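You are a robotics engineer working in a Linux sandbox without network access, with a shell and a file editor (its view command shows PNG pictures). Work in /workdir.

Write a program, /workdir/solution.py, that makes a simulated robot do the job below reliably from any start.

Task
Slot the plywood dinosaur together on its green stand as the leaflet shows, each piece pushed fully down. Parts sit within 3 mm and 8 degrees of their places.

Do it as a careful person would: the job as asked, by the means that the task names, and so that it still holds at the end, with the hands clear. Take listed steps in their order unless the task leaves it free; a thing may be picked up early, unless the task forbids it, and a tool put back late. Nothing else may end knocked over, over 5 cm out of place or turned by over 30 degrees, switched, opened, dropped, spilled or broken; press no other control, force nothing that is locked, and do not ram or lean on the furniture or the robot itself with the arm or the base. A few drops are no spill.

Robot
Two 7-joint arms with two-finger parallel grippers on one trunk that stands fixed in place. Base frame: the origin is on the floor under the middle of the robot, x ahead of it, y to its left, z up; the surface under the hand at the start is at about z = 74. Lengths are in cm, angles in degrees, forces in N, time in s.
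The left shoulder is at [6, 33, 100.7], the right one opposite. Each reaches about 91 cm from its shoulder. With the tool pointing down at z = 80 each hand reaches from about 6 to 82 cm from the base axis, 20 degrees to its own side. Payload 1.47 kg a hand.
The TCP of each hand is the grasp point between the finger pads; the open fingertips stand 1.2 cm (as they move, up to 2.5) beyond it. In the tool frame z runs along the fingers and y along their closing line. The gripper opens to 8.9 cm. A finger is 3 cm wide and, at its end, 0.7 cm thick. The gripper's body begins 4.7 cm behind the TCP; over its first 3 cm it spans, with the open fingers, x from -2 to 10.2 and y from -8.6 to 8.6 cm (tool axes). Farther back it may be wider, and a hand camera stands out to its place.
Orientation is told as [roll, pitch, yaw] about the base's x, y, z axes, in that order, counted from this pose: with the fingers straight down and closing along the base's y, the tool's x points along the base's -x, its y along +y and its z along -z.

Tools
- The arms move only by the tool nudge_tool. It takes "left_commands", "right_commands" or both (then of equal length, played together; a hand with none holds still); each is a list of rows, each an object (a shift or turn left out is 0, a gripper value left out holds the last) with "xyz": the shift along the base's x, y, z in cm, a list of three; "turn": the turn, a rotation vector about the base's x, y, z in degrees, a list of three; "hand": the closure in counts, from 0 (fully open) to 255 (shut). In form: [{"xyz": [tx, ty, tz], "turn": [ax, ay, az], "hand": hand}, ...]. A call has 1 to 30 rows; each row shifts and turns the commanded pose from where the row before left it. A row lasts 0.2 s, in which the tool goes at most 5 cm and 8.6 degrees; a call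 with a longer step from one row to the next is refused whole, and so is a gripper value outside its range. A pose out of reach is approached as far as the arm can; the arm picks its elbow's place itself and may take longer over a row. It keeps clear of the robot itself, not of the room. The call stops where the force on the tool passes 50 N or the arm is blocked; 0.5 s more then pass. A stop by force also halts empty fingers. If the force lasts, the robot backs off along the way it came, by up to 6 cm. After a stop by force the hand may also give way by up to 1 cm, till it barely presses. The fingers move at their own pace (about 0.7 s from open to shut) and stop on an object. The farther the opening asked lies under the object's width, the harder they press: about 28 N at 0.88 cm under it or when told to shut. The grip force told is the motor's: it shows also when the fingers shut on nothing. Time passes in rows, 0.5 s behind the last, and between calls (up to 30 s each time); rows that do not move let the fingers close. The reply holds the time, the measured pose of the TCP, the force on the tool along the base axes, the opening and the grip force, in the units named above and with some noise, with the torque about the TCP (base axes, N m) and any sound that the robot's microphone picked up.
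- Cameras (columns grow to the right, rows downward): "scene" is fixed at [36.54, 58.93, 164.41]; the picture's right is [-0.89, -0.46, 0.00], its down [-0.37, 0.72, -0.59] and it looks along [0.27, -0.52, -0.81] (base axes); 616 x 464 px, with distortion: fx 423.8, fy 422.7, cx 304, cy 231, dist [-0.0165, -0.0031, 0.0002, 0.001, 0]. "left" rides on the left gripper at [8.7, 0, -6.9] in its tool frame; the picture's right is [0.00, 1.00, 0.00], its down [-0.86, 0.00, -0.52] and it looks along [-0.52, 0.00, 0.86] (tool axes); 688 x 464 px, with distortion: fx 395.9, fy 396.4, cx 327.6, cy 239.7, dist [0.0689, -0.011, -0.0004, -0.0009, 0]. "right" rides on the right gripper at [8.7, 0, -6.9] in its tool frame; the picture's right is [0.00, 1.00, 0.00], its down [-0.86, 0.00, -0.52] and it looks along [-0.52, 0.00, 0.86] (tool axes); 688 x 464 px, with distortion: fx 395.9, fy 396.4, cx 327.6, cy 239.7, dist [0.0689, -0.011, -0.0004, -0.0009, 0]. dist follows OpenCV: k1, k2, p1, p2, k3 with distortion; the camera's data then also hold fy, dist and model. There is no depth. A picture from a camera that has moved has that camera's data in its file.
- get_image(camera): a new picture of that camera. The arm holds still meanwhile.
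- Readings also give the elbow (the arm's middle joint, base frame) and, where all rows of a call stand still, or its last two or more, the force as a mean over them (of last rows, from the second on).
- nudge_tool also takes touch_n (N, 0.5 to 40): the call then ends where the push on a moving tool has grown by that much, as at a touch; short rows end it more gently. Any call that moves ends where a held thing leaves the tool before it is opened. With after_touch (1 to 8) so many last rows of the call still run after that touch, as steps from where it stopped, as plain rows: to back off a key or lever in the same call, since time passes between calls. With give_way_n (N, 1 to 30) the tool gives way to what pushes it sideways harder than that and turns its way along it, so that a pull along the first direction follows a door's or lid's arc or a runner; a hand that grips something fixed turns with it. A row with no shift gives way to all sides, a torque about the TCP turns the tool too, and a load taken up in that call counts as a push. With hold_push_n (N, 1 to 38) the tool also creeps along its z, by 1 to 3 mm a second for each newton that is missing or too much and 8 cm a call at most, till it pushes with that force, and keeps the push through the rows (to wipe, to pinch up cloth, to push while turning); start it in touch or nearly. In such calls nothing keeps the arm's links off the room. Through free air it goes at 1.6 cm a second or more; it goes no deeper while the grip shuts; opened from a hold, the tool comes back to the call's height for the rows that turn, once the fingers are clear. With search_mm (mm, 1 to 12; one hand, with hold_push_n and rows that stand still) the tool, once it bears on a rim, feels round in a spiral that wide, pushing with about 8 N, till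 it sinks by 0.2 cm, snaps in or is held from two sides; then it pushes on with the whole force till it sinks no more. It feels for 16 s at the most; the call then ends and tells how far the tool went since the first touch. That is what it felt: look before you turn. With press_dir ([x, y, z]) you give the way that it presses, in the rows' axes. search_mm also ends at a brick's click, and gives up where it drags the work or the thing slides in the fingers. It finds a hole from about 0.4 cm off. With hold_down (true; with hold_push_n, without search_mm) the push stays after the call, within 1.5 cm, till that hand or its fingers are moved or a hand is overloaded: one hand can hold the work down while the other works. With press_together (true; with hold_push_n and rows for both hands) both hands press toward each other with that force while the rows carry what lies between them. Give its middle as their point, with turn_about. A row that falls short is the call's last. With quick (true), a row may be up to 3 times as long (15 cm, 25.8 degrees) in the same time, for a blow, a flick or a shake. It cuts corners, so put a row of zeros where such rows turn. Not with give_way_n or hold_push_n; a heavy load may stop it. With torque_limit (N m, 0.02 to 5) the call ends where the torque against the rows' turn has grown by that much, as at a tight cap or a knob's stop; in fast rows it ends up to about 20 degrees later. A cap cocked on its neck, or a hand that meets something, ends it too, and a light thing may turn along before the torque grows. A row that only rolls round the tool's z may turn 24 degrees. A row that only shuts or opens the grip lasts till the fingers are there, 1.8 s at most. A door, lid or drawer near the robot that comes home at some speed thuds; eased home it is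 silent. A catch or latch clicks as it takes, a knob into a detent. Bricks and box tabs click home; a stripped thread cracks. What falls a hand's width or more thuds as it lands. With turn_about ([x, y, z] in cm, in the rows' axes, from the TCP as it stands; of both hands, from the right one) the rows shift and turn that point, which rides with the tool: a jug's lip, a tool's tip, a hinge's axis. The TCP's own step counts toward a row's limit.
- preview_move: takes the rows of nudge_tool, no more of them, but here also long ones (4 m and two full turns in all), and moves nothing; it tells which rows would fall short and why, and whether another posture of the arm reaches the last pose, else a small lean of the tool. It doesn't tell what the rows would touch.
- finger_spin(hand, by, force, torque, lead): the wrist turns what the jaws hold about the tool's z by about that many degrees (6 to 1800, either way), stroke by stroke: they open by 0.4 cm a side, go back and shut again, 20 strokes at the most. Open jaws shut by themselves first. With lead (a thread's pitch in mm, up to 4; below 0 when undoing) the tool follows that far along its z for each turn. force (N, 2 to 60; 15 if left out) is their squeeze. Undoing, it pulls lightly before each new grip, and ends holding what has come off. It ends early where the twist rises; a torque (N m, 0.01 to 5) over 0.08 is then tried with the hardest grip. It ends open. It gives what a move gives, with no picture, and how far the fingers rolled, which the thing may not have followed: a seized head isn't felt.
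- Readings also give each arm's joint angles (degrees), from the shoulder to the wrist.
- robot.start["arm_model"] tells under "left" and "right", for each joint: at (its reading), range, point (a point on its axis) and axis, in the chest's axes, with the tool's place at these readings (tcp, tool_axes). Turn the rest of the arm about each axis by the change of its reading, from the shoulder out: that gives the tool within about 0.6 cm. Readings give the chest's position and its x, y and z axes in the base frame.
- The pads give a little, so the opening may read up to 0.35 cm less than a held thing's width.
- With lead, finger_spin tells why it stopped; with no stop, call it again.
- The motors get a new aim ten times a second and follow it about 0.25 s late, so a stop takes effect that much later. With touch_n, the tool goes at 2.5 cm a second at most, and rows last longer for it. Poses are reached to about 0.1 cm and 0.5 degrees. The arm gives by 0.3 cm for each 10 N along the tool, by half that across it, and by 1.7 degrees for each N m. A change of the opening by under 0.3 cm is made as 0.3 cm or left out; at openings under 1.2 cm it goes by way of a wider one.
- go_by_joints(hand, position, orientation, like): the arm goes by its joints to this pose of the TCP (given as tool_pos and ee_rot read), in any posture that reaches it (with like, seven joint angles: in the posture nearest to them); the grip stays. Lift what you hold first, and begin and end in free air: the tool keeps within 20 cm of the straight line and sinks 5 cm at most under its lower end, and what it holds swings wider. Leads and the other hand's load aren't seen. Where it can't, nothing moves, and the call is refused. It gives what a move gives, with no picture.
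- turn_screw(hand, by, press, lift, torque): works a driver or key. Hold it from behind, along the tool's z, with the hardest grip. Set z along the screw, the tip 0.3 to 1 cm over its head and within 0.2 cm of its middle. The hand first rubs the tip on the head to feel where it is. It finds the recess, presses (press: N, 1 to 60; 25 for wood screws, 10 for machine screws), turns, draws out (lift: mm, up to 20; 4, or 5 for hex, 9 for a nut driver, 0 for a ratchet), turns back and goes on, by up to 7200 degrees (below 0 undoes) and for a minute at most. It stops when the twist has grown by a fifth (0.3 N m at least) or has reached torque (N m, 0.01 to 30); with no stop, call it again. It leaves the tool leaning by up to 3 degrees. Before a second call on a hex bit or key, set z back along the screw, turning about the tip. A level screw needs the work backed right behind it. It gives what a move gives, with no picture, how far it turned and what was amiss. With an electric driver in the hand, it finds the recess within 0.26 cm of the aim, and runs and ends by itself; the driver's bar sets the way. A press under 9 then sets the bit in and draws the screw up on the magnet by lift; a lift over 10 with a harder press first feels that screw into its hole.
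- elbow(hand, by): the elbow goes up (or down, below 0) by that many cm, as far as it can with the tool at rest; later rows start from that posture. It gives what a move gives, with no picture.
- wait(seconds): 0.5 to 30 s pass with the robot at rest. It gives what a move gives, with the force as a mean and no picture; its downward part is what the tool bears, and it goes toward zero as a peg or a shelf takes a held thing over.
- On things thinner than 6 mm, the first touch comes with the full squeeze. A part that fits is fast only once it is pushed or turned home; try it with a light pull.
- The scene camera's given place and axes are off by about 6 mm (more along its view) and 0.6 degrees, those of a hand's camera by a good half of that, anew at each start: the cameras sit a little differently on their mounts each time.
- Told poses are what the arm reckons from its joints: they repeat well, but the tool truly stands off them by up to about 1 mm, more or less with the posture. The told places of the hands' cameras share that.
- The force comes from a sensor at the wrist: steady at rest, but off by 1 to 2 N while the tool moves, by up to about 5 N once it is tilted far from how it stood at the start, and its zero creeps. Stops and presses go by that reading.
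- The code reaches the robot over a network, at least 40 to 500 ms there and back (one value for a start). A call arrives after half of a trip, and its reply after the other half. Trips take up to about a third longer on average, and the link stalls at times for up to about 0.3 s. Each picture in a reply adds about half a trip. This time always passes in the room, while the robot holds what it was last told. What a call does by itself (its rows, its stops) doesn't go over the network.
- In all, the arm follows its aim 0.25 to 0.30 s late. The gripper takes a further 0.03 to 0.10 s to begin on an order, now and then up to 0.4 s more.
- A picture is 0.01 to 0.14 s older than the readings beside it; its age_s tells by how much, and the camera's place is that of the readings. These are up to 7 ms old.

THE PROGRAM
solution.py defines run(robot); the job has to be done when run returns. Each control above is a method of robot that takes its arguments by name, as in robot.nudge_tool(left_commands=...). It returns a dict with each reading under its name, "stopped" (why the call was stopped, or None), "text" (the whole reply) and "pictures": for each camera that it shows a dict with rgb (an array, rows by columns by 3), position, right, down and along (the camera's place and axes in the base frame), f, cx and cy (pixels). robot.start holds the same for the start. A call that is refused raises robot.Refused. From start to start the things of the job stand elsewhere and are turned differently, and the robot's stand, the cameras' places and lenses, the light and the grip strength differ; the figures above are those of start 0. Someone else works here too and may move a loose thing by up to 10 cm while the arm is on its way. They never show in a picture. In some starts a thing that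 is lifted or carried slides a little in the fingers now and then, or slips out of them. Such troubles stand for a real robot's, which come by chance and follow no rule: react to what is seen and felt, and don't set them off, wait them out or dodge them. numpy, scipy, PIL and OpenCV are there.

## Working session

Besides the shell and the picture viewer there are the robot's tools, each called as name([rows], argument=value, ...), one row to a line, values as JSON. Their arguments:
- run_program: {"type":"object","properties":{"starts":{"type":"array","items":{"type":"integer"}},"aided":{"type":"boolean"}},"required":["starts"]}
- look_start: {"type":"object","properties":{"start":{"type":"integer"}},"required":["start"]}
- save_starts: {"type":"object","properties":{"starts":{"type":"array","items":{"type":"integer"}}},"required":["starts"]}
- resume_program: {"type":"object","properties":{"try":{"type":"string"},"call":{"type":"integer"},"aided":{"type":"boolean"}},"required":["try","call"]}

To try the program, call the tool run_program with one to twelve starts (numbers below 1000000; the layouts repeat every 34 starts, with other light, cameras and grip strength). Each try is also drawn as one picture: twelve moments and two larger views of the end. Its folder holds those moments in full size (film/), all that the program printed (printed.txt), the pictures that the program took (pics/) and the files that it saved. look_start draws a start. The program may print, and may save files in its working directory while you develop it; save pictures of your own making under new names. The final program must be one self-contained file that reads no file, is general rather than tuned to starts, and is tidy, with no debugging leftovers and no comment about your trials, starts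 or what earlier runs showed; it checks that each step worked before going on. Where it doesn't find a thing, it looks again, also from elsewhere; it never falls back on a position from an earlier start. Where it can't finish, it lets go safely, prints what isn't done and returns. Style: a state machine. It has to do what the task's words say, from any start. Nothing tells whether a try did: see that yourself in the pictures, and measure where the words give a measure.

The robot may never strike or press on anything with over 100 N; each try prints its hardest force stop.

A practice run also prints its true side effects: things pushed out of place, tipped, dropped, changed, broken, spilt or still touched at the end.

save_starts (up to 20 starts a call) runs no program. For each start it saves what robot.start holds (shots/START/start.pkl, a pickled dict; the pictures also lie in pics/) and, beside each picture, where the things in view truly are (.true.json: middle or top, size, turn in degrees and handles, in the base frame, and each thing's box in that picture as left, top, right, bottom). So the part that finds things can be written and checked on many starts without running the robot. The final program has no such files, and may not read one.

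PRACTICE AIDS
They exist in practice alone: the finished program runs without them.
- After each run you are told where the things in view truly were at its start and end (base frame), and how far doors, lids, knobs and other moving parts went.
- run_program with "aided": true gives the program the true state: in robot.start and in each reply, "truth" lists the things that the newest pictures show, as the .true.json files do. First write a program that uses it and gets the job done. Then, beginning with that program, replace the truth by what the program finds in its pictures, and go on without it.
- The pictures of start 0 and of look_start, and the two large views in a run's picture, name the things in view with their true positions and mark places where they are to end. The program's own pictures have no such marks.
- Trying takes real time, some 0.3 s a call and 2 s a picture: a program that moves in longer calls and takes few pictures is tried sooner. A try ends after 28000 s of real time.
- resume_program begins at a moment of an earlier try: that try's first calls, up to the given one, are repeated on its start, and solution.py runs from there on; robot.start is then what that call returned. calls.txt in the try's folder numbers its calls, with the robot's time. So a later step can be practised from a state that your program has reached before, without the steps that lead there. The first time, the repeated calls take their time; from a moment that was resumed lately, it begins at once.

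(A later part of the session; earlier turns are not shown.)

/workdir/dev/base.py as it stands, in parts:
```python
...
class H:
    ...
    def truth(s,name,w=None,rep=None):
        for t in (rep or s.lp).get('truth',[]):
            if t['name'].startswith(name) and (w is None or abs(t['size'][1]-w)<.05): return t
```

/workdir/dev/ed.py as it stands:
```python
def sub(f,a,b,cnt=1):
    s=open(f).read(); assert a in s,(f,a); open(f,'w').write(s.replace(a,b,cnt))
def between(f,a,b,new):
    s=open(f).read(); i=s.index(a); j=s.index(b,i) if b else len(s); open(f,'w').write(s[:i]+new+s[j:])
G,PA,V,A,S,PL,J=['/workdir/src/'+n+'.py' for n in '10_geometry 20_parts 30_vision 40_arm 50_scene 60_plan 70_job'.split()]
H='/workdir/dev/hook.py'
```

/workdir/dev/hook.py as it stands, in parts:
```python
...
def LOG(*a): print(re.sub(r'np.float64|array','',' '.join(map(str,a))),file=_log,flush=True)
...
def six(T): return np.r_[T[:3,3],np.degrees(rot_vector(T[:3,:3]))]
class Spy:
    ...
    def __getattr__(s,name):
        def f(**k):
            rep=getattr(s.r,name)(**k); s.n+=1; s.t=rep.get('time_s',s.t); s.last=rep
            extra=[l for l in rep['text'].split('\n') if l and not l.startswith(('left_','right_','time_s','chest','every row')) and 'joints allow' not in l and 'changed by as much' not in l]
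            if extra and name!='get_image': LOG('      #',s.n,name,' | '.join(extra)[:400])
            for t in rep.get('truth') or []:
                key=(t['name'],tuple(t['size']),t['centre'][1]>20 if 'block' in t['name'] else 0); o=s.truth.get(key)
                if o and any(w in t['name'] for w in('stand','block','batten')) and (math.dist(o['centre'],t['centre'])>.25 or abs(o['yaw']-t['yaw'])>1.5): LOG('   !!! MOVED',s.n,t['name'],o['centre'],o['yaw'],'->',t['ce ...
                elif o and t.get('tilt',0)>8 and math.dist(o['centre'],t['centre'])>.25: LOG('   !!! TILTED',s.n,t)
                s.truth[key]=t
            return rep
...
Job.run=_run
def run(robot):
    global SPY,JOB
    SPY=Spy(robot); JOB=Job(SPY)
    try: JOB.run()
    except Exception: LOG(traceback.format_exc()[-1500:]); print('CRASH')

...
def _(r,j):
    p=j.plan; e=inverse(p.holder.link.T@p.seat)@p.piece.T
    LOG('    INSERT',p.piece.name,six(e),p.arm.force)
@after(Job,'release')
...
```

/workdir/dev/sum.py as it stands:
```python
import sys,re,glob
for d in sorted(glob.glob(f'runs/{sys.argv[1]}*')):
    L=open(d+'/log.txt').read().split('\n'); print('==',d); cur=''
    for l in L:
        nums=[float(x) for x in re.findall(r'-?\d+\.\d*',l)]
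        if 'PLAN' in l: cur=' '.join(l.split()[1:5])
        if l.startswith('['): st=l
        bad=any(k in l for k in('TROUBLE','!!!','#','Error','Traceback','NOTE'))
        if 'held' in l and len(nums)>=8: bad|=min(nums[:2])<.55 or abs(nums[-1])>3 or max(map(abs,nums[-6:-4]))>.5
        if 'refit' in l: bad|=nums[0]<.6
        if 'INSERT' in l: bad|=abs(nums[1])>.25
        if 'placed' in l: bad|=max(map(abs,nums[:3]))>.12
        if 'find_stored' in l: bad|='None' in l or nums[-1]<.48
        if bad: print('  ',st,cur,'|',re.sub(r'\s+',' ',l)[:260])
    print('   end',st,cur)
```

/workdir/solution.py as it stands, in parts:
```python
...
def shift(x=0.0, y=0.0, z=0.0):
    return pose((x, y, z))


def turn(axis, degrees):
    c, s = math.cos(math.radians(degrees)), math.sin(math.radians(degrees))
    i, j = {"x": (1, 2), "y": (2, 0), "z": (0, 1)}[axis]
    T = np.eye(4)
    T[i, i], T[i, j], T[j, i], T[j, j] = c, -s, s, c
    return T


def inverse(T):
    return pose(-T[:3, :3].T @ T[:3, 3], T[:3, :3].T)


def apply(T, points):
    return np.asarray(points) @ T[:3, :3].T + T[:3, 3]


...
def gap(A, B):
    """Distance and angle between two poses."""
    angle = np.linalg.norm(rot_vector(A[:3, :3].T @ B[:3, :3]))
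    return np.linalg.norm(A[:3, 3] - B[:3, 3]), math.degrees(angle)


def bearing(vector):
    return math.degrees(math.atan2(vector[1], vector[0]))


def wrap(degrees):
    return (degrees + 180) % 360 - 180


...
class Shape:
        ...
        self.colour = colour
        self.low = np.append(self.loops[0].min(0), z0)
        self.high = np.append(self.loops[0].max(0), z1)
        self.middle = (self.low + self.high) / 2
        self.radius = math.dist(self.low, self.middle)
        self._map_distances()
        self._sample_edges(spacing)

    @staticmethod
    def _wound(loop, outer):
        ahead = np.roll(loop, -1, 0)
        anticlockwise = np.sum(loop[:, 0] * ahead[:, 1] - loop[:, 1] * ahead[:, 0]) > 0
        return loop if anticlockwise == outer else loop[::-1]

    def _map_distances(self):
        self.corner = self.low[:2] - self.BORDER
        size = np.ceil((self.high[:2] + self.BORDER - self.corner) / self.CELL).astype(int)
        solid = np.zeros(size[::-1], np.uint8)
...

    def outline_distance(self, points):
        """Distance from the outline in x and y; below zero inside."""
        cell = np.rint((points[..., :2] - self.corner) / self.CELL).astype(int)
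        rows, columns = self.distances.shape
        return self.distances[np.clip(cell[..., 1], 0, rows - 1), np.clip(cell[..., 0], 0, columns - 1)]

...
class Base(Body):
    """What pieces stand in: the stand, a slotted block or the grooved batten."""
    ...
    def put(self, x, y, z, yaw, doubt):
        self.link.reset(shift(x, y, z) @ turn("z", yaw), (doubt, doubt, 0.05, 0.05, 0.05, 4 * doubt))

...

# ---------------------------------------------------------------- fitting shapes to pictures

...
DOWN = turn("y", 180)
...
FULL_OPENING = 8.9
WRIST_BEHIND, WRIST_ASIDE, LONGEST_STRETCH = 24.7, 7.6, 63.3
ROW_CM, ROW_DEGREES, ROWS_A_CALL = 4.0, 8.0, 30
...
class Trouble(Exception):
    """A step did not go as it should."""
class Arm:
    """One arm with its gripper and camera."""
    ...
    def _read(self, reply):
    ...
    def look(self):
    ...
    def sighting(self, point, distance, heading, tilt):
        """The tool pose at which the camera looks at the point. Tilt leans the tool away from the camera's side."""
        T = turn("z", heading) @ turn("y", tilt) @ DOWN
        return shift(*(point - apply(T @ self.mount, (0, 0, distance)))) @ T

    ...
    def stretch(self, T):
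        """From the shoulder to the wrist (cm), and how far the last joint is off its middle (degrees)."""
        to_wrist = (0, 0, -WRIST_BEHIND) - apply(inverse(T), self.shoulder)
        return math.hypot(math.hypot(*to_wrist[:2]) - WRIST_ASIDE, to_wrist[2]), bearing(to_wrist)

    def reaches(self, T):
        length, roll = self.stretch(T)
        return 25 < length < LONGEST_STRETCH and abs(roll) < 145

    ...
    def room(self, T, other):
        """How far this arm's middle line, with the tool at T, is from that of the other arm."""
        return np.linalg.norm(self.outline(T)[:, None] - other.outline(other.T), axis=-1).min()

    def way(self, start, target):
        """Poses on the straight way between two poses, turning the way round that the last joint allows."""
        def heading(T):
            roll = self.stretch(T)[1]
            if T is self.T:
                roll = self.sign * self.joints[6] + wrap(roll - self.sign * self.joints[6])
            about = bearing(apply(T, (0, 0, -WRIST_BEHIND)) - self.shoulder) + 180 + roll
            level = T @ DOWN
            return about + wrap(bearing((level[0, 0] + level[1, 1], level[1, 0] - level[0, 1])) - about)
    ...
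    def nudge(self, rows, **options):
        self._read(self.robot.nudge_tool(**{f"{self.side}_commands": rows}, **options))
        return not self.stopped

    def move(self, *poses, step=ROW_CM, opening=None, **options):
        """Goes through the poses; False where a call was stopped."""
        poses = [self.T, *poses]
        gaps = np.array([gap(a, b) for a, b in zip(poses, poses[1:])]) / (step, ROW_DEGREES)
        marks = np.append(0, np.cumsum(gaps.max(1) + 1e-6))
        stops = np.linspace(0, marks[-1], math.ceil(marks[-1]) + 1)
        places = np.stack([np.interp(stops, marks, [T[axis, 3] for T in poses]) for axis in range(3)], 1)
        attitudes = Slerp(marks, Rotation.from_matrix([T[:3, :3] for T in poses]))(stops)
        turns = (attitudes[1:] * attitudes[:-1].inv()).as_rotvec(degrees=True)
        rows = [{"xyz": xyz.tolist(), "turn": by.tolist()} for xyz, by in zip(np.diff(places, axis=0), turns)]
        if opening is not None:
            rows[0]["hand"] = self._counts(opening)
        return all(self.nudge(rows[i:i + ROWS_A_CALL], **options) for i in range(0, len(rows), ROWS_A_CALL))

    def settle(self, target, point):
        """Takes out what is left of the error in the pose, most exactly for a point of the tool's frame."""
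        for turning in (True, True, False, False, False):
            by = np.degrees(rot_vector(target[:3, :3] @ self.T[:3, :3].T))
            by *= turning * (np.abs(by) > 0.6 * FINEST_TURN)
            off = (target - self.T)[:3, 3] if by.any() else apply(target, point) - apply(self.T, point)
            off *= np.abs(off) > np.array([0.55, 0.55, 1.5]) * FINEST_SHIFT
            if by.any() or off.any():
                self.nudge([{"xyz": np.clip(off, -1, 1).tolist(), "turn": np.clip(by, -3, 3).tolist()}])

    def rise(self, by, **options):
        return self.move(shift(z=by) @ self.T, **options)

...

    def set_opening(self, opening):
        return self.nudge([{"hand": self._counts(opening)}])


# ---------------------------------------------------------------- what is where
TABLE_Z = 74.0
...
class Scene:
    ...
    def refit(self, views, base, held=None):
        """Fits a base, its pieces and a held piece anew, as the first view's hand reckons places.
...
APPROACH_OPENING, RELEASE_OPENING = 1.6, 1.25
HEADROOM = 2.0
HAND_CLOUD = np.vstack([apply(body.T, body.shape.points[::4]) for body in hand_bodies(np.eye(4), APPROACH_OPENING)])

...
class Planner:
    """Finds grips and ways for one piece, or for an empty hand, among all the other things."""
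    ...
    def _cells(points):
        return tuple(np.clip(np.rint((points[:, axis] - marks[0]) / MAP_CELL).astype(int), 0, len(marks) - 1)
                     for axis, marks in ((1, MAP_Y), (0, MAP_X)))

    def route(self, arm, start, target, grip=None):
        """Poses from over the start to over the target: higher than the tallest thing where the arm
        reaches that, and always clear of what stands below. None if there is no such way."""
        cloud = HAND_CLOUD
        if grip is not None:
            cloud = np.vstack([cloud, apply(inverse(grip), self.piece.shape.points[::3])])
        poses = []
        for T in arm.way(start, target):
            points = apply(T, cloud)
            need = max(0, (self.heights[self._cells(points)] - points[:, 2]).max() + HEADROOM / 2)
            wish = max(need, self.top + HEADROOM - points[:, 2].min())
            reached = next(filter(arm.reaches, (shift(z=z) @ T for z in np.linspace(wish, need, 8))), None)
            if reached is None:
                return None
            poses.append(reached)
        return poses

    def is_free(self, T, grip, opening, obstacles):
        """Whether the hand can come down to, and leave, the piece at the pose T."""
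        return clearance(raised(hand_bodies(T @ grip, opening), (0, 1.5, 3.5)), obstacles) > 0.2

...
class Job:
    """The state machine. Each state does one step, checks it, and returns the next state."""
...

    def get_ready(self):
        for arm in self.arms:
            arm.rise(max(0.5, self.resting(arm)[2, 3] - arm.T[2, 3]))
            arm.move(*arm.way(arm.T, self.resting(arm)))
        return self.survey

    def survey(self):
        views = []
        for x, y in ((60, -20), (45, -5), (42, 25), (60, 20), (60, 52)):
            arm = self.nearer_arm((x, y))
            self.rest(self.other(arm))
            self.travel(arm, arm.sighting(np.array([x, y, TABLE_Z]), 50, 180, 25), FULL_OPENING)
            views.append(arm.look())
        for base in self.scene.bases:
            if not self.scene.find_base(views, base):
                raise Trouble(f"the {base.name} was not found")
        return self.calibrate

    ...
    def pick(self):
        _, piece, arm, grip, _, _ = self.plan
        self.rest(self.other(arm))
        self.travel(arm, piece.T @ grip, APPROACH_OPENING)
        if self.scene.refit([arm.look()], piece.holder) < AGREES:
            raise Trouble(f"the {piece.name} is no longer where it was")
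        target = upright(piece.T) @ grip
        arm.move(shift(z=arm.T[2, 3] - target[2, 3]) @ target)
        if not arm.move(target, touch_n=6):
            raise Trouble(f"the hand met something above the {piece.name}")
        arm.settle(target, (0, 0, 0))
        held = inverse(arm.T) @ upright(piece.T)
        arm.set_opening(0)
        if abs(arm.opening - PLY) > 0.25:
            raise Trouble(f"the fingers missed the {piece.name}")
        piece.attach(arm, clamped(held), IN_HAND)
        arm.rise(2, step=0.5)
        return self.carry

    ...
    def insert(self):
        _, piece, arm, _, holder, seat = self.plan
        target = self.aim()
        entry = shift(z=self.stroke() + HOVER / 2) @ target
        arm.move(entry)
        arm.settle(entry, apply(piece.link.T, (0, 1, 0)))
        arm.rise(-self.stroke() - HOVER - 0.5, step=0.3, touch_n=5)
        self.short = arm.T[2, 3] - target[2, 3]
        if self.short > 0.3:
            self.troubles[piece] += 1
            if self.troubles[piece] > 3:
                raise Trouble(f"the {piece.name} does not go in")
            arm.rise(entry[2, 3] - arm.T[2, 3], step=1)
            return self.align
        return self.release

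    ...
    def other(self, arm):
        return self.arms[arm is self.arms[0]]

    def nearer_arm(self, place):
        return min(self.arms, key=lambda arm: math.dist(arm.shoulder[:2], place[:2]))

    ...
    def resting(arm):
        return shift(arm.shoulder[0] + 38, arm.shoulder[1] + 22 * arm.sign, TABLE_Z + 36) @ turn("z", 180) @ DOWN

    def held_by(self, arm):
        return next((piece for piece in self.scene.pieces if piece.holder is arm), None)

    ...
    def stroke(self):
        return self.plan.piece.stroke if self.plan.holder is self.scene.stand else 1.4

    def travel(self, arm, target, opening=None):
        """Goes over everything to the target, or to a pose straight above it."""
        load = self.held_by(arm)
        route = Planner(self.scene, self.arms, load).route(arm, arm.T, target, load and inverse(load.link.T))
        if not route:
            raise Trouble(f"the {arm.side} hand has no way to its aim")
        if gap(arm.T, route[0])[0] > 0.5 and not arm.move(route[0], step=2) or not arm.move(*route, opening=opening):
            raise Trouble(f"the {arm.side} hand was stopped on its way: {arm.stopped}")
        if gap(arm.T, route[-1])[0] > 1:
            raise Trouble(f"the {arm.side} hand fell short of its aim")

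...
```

```bash
cd /workdir && python3 - <<'E'
exec(open('dev/ed.py').read())
sub(A,'''            roll = self.stretch(T)[1]
            if T is self.T:
                roll = self.sign * self.joints[6] + wrap(roll - self.sign * self.joints[6])
            about = bearing(apply(T, (0, 0, -WRIST_BEHIND)) - self.shoulder) + 180 + roll
''','''            about = bearing(apply(T, (0, 0, -WRIST_BEHIND)) - self.shoulder) + 180 + self.stretch(T)[1]
''')
between(A,'    def reaches(','    def outline','''    def reaches(self, T, spare=0):
        length, roll = self.stretch(T)
        return 25 < length < LONGEST_STRETCH - spare and abs(roll) < 145

    def is_wound_up(self):
        return max(abs(angle) for angle in self.joints[0:5:2]) > 120 or abs(self.joints[6]) > 165

''')
between(A,'    def move(self','    def settle','''    def _rows(self, poses, step, step_degrees):
        poses = [self.T, *poses]
        gaps = np.array([gap(a, b) for a, b in zip(poses, poses[1:])]) / (step, step_degrees)
        marks = np.append(0, np.cumsum(gaps.max(1) + 1e-6))
        stops = np.linspace(0, marks[-1], math.ceil(marks[-1]) + 1)
        places = np.stack([np.interp(stops, marks, [T[axis, 3] for T in poses]) for axis in range(3)], 1)
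        attitudes = Slerp(marks, Rotation.from_matrix([T[:3, :3] for T in poses]))(stops)
        turns = (attitudes[1:] * attitudes[:-1].inv()).as_rotvec(degrees=True)
        return [{"xyz": xyz.tolist(), "turn": by.tolist()} for xyz, by in zip(np.diff(places, axis=0), turns)]

    def can_follow(self, poses):
        rows = self._rows(poses, 2 * ROW_CM, 2 * ROW_DEGREES)[:ROWS_A_CALL]
        return "fall short" not in self.robot.preview_move(**{f"{self.side}_commands": rows})["text"]

    def move(self, *poses, step=ROW_CM, **options):
        """Goes through the poses; False where a call was stopped."""
        rows = self._rows(poses, step, ROW_DEGREES)
        return all(self.nudge(rows[i:i + ROWS_A_CALL], **options) for i in range(0, len(rows), ROWS_A_CALL))

    def move_by_joints(self, T):
        """Goes to the pose with the elbow up and no joint wound up; False where it can't."""
        length, roll = self.stretch(T)
        like = [-self.sign * bearing(apply(T, (0, 0, -WRIST_BEHIND)) - self.shoulder), 2 * length - 90, 0,
                215 - 2.4 * length, 0, 70, self.sign * roll]
        attitude = Rotation.from_matrix((T @ DOWN)[:3, :3]).as_euler("xyz", degrees=True)
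        try:
            self._read(self.robot.go_by_joints(hand=self.side, position=T[:3, 3].tolist(),
                                               orientation=attitude.tolist(), like=like))
        except self.robot.Refused:
            return False
        return not self.stopped

''')
between(A,'    @staticmethod\n    def _counts',None,'''    def set_opening(self, opening):
        if abs(opening - self.opening) > 0.2:
            self.nudge([{"hand": round(float(np.interp(opening, (0, 0.4, 1.6, FULL_OPENING), (255, 240, 209, 0))))}])
''')
between(PL,'    def route(self','    def is_free','''    def _cloud(self, grip):
        if grip is None:
            return HAND_CLOUD
        return np.vstack([HAND_CLOUD, apply(inverse(grip), self.piece.shape.points[::3])])

    def route(self, arm, start, target, grip=None):
        """Poses from over the start to over the target: higher than the tallest thing where the arm
        reaches that, and always clear of what stands below. None if there is no such way."""
        cloud, poses = self._cloud(grip), []
        for T in arm.way(start, target):
            points = apply(T, cloud)
            need = max(0, (self.heights[self._cells(points)] - points[:, 2]).max() + HEADROOM / 2)
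            wish = max(need, self.top + HEADROOM - points[:, 2].min())
            reached = next(filter(arm.reaches, (shift(z=z) @ T for z in np.linspace(wish, need, 8))), None)
            if reached is None:
                return None
            poses.append(reached)
        return poses

    def aloft(self, arm, T, grip=None):
        """The pose nearest to T that is high enough to begin or end a move by joints."""
        T = shift(z=max(0, self.heights.max() + SAG - apply(T, self._cloud(grip))[:, 2].min())) @ T
        inward = (arm.shoulder - T[:3, 3]) * (1, 1, 0)
        while arm.stretch(T)[0] > LONGEST_STRETCH - 1:
            T = shift(*(inward / 100)) @ T
        return T

''')
sub(PL,'HEADROOM = 2.0\n','HEADROOM, SAG = 2.0, 6.0\n')
between(J,'    def travel(','def run(robot)','''    def travel(self, arm, target):
        """Goes over everything to the target, or to a pose straight above it."""
        route = self.route(arm, target)
        self.follow(arm, route[:1], step=2)
        if arm.can_follow(route):
            self.follow(arm, route)
        if (gap(arm.T, route[-1])[0] > 1 or arm.is_wound_up()) and not self.swing(arm, route[-1]):
            raise Trouble(f"the {arm.side} hand did not get to its aim")

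    def route(self, arm, target):
        load = self.held_by(arm)
        route = Planner(self.scene, self.arms, load).route(arm, arm.T, target, load and inverse(load.link.T))
        if not route:
            raise Trouble(f"the {arm.side} hand has no way to its aim")
        return route

    @staticmethod
    def follow(arm, poses, **options):
        if max(gap(arm.T, poses[-1])) > 0.6 and not arm.move(*poses, **options):
            raise Trouble(f"the {arm.side} hand was stopped on its way: {arm.stopped}")

    def swing(self, arm, target):
        """Goes to a target in free air by the joints, high over everything; False where it can't."""
        load = self.held_by(arm)
        planner, grip = Planner(self.scene, self.arms, load), load and inverse(load.link.T)
        start, end = planner.aloft(arm, arm.T, grip), planner.aloft(arm, target, grip)
        self.follow(arm, planner.route(arm, arm.T, start, grip) or [start])
        if not arm.move_by_joints(end):
            return False
        self.follow(arm, planner.route(arm, end, target, grip) or [target])
        return True

    def rest(self, arm):
        if gap(arm.T, self.resting(arm))[0] > 2 and not self.swing(arm, self.resting(arm)):
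            self.travel(arm, self.resting(arm))

    def look_from(self, arm, target):
        """The view from a pose in free air, in a list that is empty if the hand doesn't get there."""
        if not self.held_by(arm):
            arm.set_opening(FULL_OPENING)
        return [arm.look()] if arm.reaches(target, spare=1) and self.swing(arm, target) else []

    def look_around(self, arm, base):
        self.rest(self.other(arm))
        point, views = apply(base.link.T, (0, 0, 4)), []
        ahead = bearing(point - arm.shoulder) + 180
        for choices in (((90, 0), (ahead + 45, 60)), ((ahead, 30),), ((ahead, 0), (ahead, 60)), ((270, 0), (ahead - 45, 60))):
            sights = (self.look_from(arm, arm.sighting(point, 36, heading, tilt)) for heading, tilt in choices)
            views += next(filter(None, sights), [])
        return views

    def watch(self, point):
        """Brings the free hand's camera to where it sees the face of the held piece."""
        _, _, arm, _, holder, seat = self.plan
        watcher = self.other(arm)
        ahead = bearing(point - watcher.shoulder)
        normal = bearing((holder.link.T @ seat)[:, 2])
        options = []
        for swing, tilt, distance in itertools.product(range(-40, 41, 10), (65, 75), (30, 36, 42, 50, 60)):
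            target = watcher.sighting(point, distance, ahead + swing + 180, tilt)
            askew = abs(wrap(2 * (ahead + swing - normal))) / 2
            if watcher.reaches(target, spare=5) and watcher.room(target, arm) > 18:
                options.append(((askew / 30) ** 2 + (swing / 40) ** 2 + distance / 10 - tilt / 20, target))
        watcher.set_opening(FULL_OPENING)
        for _, target in sorted(options, key=lambda option: option[0])[:12:2]:
            if gap(watcher.T, target)[0] < 3 or self.swing(watcher, target):
                break
        return watcher


''')
between(J,'    def get_ready(','    def survey','''    def get_ready(self):
        for arm in self.arms:
            arm.rise(max(0.5, self.resting(arm)[2, 3] - arm.T[2, 3]))
            self.rest(arm)
        return self.survey

''')
sub(J,'''            self.travel(arm, arm.sighting(np.array([x, y, TABLE_Z]), 50, 180, 25), FULL_OPENING)
            views.append(arm.look())
''','''            views += self.look_from(arm, arm.sighting(np.array([x, y, TABLE_Z]), 50, 180, 25))
''')
sub(J,'''        self.travel(arm, piece.T @ grip, APPROACH_OPENING)
''','''        self.travel(arm, piece.T @ grip)
        arm.set_opening(APPROACH_OPENING)
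''')
sub(J,'''        for arm in self.arms:
            point = apply(stand.T, (0, 0, 10))
            heading = bearing(point - arm.shoulder) + 180 - 20 * arm.sign
            self.travel(arm, arm.sighting(point, 40, heading, 70), FULL_OPENING)
        self.scene.refit([arm.look() for arm in self.arms], stand)
''','''        point, views = apply(stand.T, (0, 0, 10)), []
        for arm in self.arms:
            heading = bearing(point - arm.shoulder) + 180 - 20 * arm.sign
            views += self.look_from(arm, arm.sighting(point, 40, heading, 70))
        self.scene.refit(views, stand)
''')
sub(J,"arm.shoulder[0] + 38, arm.shoulder[1] + 22 * arm.sign, TABLE_Z + 36) @ turn(\"z\", 180) @ DOWN","arm.shoulder[0] + 42, arm.shoulder[1] + 22 * arm.sign, TABLE_Z + 36) @ turn(\"z\", 180) @ DOWN")
sub(J,'''        self.short = arm.T[2, 3] - target[2, 3]
''','''        self.short = arm.T[2, 3] - target[2, 3]
        if 0.3 < self.short < self.stroke() - 0.8:
            print("jam", piece.name, self.short)
            arm.rise(-self.short - 1, step=0.3, touch_n=12)
            self.short = arm.T[2, 3] - target[2, 3]
''')
sub(H,"LOG('    INSERT',p.piece.name,six(e),p.arm.force)","LOG('    INSERT',p.piece.name,six(e),p.arm.force,round(j.short,2))")
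sub(H,'''            rep=getattr(s.r,name)(**k); s.n+=1;''','''            try: rep=getattr(s.r,name)(**k)
            except s.Refused as e: LOG('      # refused',name,str(e)[:200],np.round(k.get('position',0))); raise
            s.n+=1;''')
E
cat src/*.py dev/hook.py > solution.py
```

```text
(no output)
```

run_program(starts=[4,7,22,32], aided=true)

```text
start 4: the program ran to its end; ended at 809 s after 492 calls; force stops 0; side effects: none; picture: runs/015_start4/film.png
truly, at the start (base frame, cm): dinosaur stand middle [65.2, 31.4, 75.3], turned -87.0 degrees; dinosaur backbone middle [47.9, 38.9, 78.8], turned -95.0 degrees; front legs piece middle [62.6, 60.2, 82.1], turned -89.0 degrees; hind legs piece middle [65.5, 2.3, 82.2], turned -79.0 degrees; dinosaur rib middle [62.8, 53.2, 79.6], turned -89.0 degrees; dinosaur rib middle [62.5, 63.7, 80.3], turned -89.0 degrees; dinosaur rib middle [66.8, -4.5, 80.7], turned -79.0 degrees; dinosaur rib middle [64.2, 9.2, 80.5], turned -79.0 degrees; dinosaur rib middle [62.7, 56.7, 80.0], turned -89.0 degrees; dinosaur rib middle [67.5, -8.0, 79.1], turned -79.0 degrees; dinosaur rib middle [62.3, 70.7, 78.6], turned -89.0 degrees; dinosaur rib middle [64.9, 5.8, 78.1], turned -79.0 degrees; neck frill middle [66.2, -1.1, 79.0], turned -79.0 degrees; horns piece middle [62.4, 67.2, 78.8], turned -89.0 degrees; slotted parts block middle [65.9, 0.6, 75.1], turned -79.0 degrees; grooved batten middle [47.8, 38.8, 75.1], turned -95.0 degrees
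truly, at the end (base frame, cm): dinosaur stand middle [65.2, 31.4, 75.3], turned -87.0 degrees; dinosaur backbone middle [65.2, 31.6, 87.2], turned -87.0 degrees; front legs piece middle [64.8, 38.0, 82.1], turned -87.0 degrees; hind legs piece middle [65.6, 24.0, 82.2], turned -87.0 degrees; dinosaur rib middle [64.7, 40.8, 86.9], turned -87.0 degrees; dinosaur rib middle [65.0, 35.2, 87.7], turned -87.0 degrees; dinosaur rib middle [65.1, 32.4, 87.8], turned -87.0 degrees; dinosaur rib middle [65.3, 29.6, 87.8], turned -87.0 degrees; dinosaur rib middle [65.4, 26.8, 88.1], turned -87.0 degrees; dinosaur rib middle [65.8, 21.2, 87.1], turned -87.0 degrees; dinosaur rib middle [65.9, 18.4, 86.1], turned -87.0 degrees; dinosaur rib middle [66.1, 15.6, 85.2], turned -87.0 degrees; neck frill middle [64.5, 43.6, 88.6], turned -86.0 degrees; horns piece middle [64.3, 46.4, 88.0], turned -87.0 degrees; slotted parts block middle [65.9, 0.6, 75.1], turned -79.0 degrees; slotted parts block middle [62.5, 62.0, 75.1], turned -89.0 degrees
jam orange rib 1.3004790907774435

start 7: the program ran to its end; ended at 490 s after 288 calls; force stops 0; side effects: none; picture: runs/015_start7/film.png
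truly, at the start (base frame, cm): dinosaur stand middle [70.1, 24.6, 75.3], turned -105.0 degrees; dinosaur backbone middle [50.2, 22.2, 78.8], turned -89.0 degrees; front legs piece middle [67.2, 52.8, 82.1], turned -89.0 degrees; hind legs piece middle [72.6, -7.7, 82.2], turned -78.0 degrees; dinosaur rib middle [67.3, 45.9, 79.6], turned -89.0 degrees; dinosaur rib middle [67.1, 56.3, 80.3], turned -89.0 degrees; dinosaur rib middle [74.1, -14.5, 80.7], turned -78.0 degrees; dinosaur rib middle [71.1, -0.9, 80.5], turned -78.0 degrees; dinosaur rib middle [67.2, 49.4, 80.0], turned -89.0 degrees; dinosaur rib middle [74.9, -18.0, 79.1], turned -78.0 degrees; dinosaur rib middle [66.9, 63.3, 78.6], turned -89.0 degrees; dinosaur rib middle [71.9, -4.3, 78.1], turned -78.0 degrees; neck frill middle [73.4, -11.1, 79.0], turned -78.0 degrees; horns piece middle [66.9, 59.8, 78.8], turned -89.0 degrees; grooved batten middle [50.2, 22.1, 75.1], turned -89.0 degrees
truly, at the end (base frame, cm): dinosaur stand middle [70.1, 24.6, 75.3], turned -105.0 degrees; dinosaur backbone middle [70.2, 24.8, 87.2], turned -105.0 degrees; front legs piece middle [71.8, 31.0, 82.1], turned -105.0 degrees; hind legs piece middle [68.2, 17.5, 82.2], turned -105.0 degrees; dinosaur rib middle [72.5, 33.7, 86.9], turned -105.0 degrees; dinosaur rib middle [71.1, 28.3, 87.7], turned -105.0 degrees; dinosaur rib middle [50.6, 8.0, 80.7], turned 1.0 degrees; dinosaur rib middle [69.7, 22.9, 87.8], turned -105.0 degrees; dinosaur rib middle [68.9, 20.2, 88.1], turned -105.0 degrees; dinosaur rib middle [74.9, -18.0, 79.1], turned -78.0 degrees; dinosaur rib middle [66.9, 63.3, 78.6], turned -89.0 degrees; dinosaur rib middle [71.9, -4.3, 78.1], turned -78.0 degrees; neck frill middle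 [73.4, -11.1, 79.0], turned -78.0 degrees; horns piece middle [66.9, 59.8, 78.8], turned -89.0 degrees; grooved batten middle [50.2, 22.1, 75.1], turned -89.0 degrees
jam teal rib 1.384173144789358
the left hand has no way to its aim

start 22: the program ran to its end; ended at 195 s after 113 calls; force stops 0; side effects: none; picture: runs/015_start22/film.png
truly, at the start (base frame, cm): dinosaur stand middle [70.1, 15.6, 75.3], turned 132.0 degrees; dinosaur backbone middle [46.1, 7.6, 78.8], turned -92.0 degrees; front legs piece middle [63.1, 44.9, 82.1], turned -104.0 degrees; hind legs piece middle [71.9, -13.8, 82.2], turned -99.0 degrees; dinosaur rib middle [61.4, 38.1, 79.6], turned -104.0 degrees; dinosaur rib middle [64.0, 48.3, 80.3], turned -104.0 degrees; dinosaur rib middle [70.8, -20.7, 80.7], turned -99.0 degrees; dinosaur rib middle [73.0, -6.9, 80.5], turned -99.0 degrees; dinosaur rib middle [62.3, 41.5, 80.0], turned -104.0 degrees; dinosaur rib middle [70.3, -24.2, 79.1], turned -99.0 degrees; dinosaur rib middle [65.7, 55.1, 78.6], turned -104.0 degrees; dinosaur rib middle [72.4, -10.3, 78.1], turned -99.0 degrees; neck frill middle [71.3, -17.3, 79.0], turned -99.0 degrees; horns piece middle [64.8, 51.7, 78.8], turned -104.0 degrees; grooved batten middle [46.1, 7.5, 75.1], turned -92.0 degrees; slotted parts block middle [71.6, -15.5, 75.1], turned -99.0 degrees
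truly, at the end (base frame, cm): dinosaur stand middle [70.1, 15.6, 75.3], turned 132.0 degrees; dinosaur backbone middle [46.1, 7.6, 78.8], turned -92.0 degrees; front legs piece middle [74.6, 10.7, 82.1], turned -48.0 degrees; hind legs piece middle [65.2, 21.1, 82.2], turned -48.0 degrees; dinosaur rib middle [61.4, 38.1, 79.6], turned -104.0 degrees; dinosaur rib middle [64.0, 48.3, 80.3], turned -104.0 degrees; dinosaur rib middle [70.8, -20.7, 80.7], turned -99.0 degrees; dinosaur rib middle [73.0, -6.9, 80.5], turned -99.0 degrees; dinosaur rib middle [62.3, 41.5, 80.0], turned -104.0 degrees; dinosaur rib middle [70.3, -24.2, 79.1], turned -99.0 degrees; dinosaur rib middle [65.7, 55.1, 78.6], turned -104.0 degrees; dinosaur rib middle [72.4, -10.4, 78.1], turned -99.0 degrees; neck frill middle [71.3, -17.3, 79.0], turned -99.0 degrees; horns piece middle [64.8, 51.7, 78.8], turned -104.0 degrees; slotted parts block middle [63.6, 46.6, 75.1], turned -104.0 degrees; grooved batten middle [46.1, 7.5, 75.1], turned -92.0 degrees
the left hand has no way to its aim

start 32: the program ran to its end; ended at 110 s after 59 calls; force stops 0; side effects: none; picture: runs/015_start32/film.png
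truly, at the start (base frame, cm): dinosaur stand middle [70.7, 19.6, 75.3], turned -104.0 degrees; dinosaur backbone middle [47.7, 17.1, 78.8], turned -100.0 degrees; front legs piece middle [69.7, 50.6, 82.1], turned -111.0 degrees; hind legs piece middle [72.5, -11.8, 82.2], turned -76.0 degrees; dinosaur rib middle [67.2, 44.1, 79.6], turned -111.0 degrees; dinosaur rib middle [70.9, 53.9, 80.3], turned -111.0 degrees; dinosaur rib middle [74.3, -18.6, 80.7], turned -76.0 degrees; dinosaur rib middle [70.8, -5.0, 80.5], turned -76.0 degrees; dinosaur rib middle [68.4, 47.4, 80.0], turned -111.0 degrees; dinosaur rib middle [75.1, -22.0, 79.1], turned -76.0 degrees; dinosaur rib middle [73.4, 60.5, 78.6], turned -111.0 degrees; dinosaur rib middle [71.7, -8.4, 78.1], turned -76.0 degrees; neck frill middle [73.4, -15.2, 79.0], turned -76.0 degrees; horns piece middle [72.1, 57.2, 78.8], turned -111.0 degrees; grooved batten middle [47.7, 17.0, 75.1], turned -100.0 degrees
truly, at the end (base frame, cm): dinosaur stand middle [70.7, 19.6, 75.3], turned -104.0 degrees; dinosaur backbone middle [47.7, 17.1, 78.8], turned -100.0 degrees; front legs piece middle [69.4, 50.7, 82.1], turned -111.0 degrees; hind legs piece middle [72.5, -11.8, 82.2], turned -76.0 degrees; dinosaur rib middle [67.2, 44.1, 79.6], turned -111.0 degrees; dinosaur rib middle [70.9, 53.9, 80.3], turned -111.0 degrees; dinosaur rib middle [74.3, -18.6, 80.7], turned -76.0 degrees; dinosaur rib middle [70.8, -5.0, 80.5], turned -76.0 degrees; dinosaur rib middle [68.4, 47.4, 80.0], turned -111.0 degrees; dinosaur rib middle [75.1, -22.0, 79.1], turned -76.0 degrees; dinosaur rib middle [73.4, 60.5, 78.6], turned -111.0 degrees; dinosaur rib middle [71.7, -8.4, 78.1], turned -76.0 degrees; neck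 frill middle [73.4, -15.2, 79.0], turned -76.0 degrees; horns piece middle [72.1, 57.2, 78.8], turned -111.0 degrees; slotted parts block middle [70.3, 52.3, 75.1], turned -111.0 degrees; dinosaur leaflet middle [95.0, 24.3, 87.3], turned -85.0 degrees
the left hand was stopped on its way: stopped in row 5 (left hand): the held thing left the tool; the commanded pose is now the measured one
```

```bash
cd /workdir; python3 dev/sum.py 015
```

```text
== runs/015_start22
   [94 170s] insert hind legs right stand |  INSERT hind legs [ 0.07 2.31 0.11 -0.43 -0.01 0.05] [ 0.4 -0.2 -0.6] 1.55
   [111 190s] pick backbone left stand cost |  TROUBLE the left hand has no way to its aim [(([ 52.45, 37.05, 99.2 , 110.65, -53.55, 84.94]), [45.6, -8.5, -76.1, 138.3, 79.1, 67.7, -133.7]), (([ 48.08, -54.95, 110.03, -179.9 , -0.31, 0. ]), [-21.1, -0.3, -6.5, 95.4, 0.1, 85.0, -27.8])]
   end [111 190s] pick backbone left stand cost
== runs/015_start32
   [58 109s] carry front legs left stand |  # 59 nudge_tool stopped in row 5 (left hand): the held thing left the tool; the commanded pose is now the measured one
   [58 109s] carry front legs left stand |  TROUBLE the left hand was stopped on its way: stopped in row 5 (left hand): the held thing left the tool; the commanded pose is now the measured one [(([ 69.37, 50.71, 100.03, 174.6 , -31.73, 15.74]), [-12.3, 31.4, -7.9, 71.0, 11.3, 70.1, -42.6]), (([ 47.96, 
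   end [58 109s] carry front legs left stand
== runs/015_start4
   [292 480s] align green rib left stand |  held [(0.91), (0.87)] [-0.14 -1.54 -0. 0.04 -0.19 0.19]
   [358 587s] insert pink rib left stand |  INSERT pink rib [ 0.12 -0.26 0.07 -0.08 -0.11 0.41] [ 0.1 -1.9 2.1] -0.26
   [381 630s] align purple rib left stand |  held [(0.8), (0.74)] [-0.13 -0.57 -0. 0.06 -0.05 -0.69]
   end [486 797s] finish frill left stand cost
== runs/015_start7
   [286 485s] pick yellow rib left stand |  TROUBLE the left hand has no way to its aim [(([ 34.36, 5.07, 99.19, -137.08, -13.02, -105.36]), [17.0, -26.2, 56.9, 151.3, -68.6, 58.6, 130.6]), (([ 48.03, -54.94, 109.99, 179.9 , 0. , -0.47]), [-17.6, -0.3, -9.9, 95.4, -0.2, 85.1, -27.4])]
   end [286 485s] pick yellow rib left stand
```

```bash
cd /workdir && python3 - <<'E'
exec(open('dev/ed.py').read())
between(J,'    def travel(','    @staticmethod\n    def follow','''    def travel(self, arm, target):
        """Goes over everything to a pose straight above the target."""
        planner, grip = self.planner_for(arm)
        above, route = planner.route(arm, target, target, grip), planner.route(arm, arm.T, target, grip)
        if not above:
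            raise Trouble(f"the {arm.side} hand does not reach its aim")
        if route and arm.joints[5] > 25:
            self.follow(arm, route[:1], step=2)
            if arm.can_follow(route):
                self.follow(arm, route)
        if (max(gap(arm.T, above[-1])) > 1.5 or arm.is_wound_up()) and not self.swing(arm, above[-1]):
            raise Trouble(f"the {arm.side} hand did not get to its aim")

    def planner_for(self, arm):
        load = self.held_by(arm)
        return Planner(self.scene, self.arms, load), load and inverse(load.link.T)

''')
sub(J,'''        load = self.held_by(arm)
        planner, grip = Planner(self.scene, self.arms, load), load and inverse(load.link.T)
        start''','''        planner, grip = self.planner_for(arm)
        start''')
E
cat > dev/drop1.py <<'E'
def dump(j,tag,point):
    arm=j.nearer_arm(point); b=Base('x',j.scene.stand.shape,np.eye(4),(1,1,1)); b.put(point[0],point[1],72,0,1)
    pics=[]
    old=Arm.look
    def look(a):
        v=old(a); pics.append((a.side,SPY.last['pictures'][a.side],a.T,a.opening)); return v
    Arm.look=look
    j.rest(j.other(arm)); j.look_from(arm,arm.sighting(np.array([*point[:2],74]),50,180,25)); j.look_around(arm,b)
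    Arm.look=old
    S=j.scene
    pickle.dump(dict(pics=pics,white={a.side:a.white for a in j.arms},me={a.side:a.mount_error.T for a in j.arms},bases=[b.place for b in S.bases],
        pieces={p.name:(S.bases.index(p.holder),p.link.T) for p in S.pieces if p.holder in S.bases},truth=list(SPY.truth.values()),piece=j.plan.piece.name),open(f'drop_{tag}.pkl','wb'))
def recover(j,e):
    print(e)
    if 'left the tool' in str(e):
        p=j.plan.piece; pt=p.T[:3,3]; p.holder=None; j.plan.arm.rise(4); dump(j,'nat',pt)
Job.recover=recover
E
cat src/*.py dev/hook.py dev/drop1.py > solution.py
```

```text
(no output)
```

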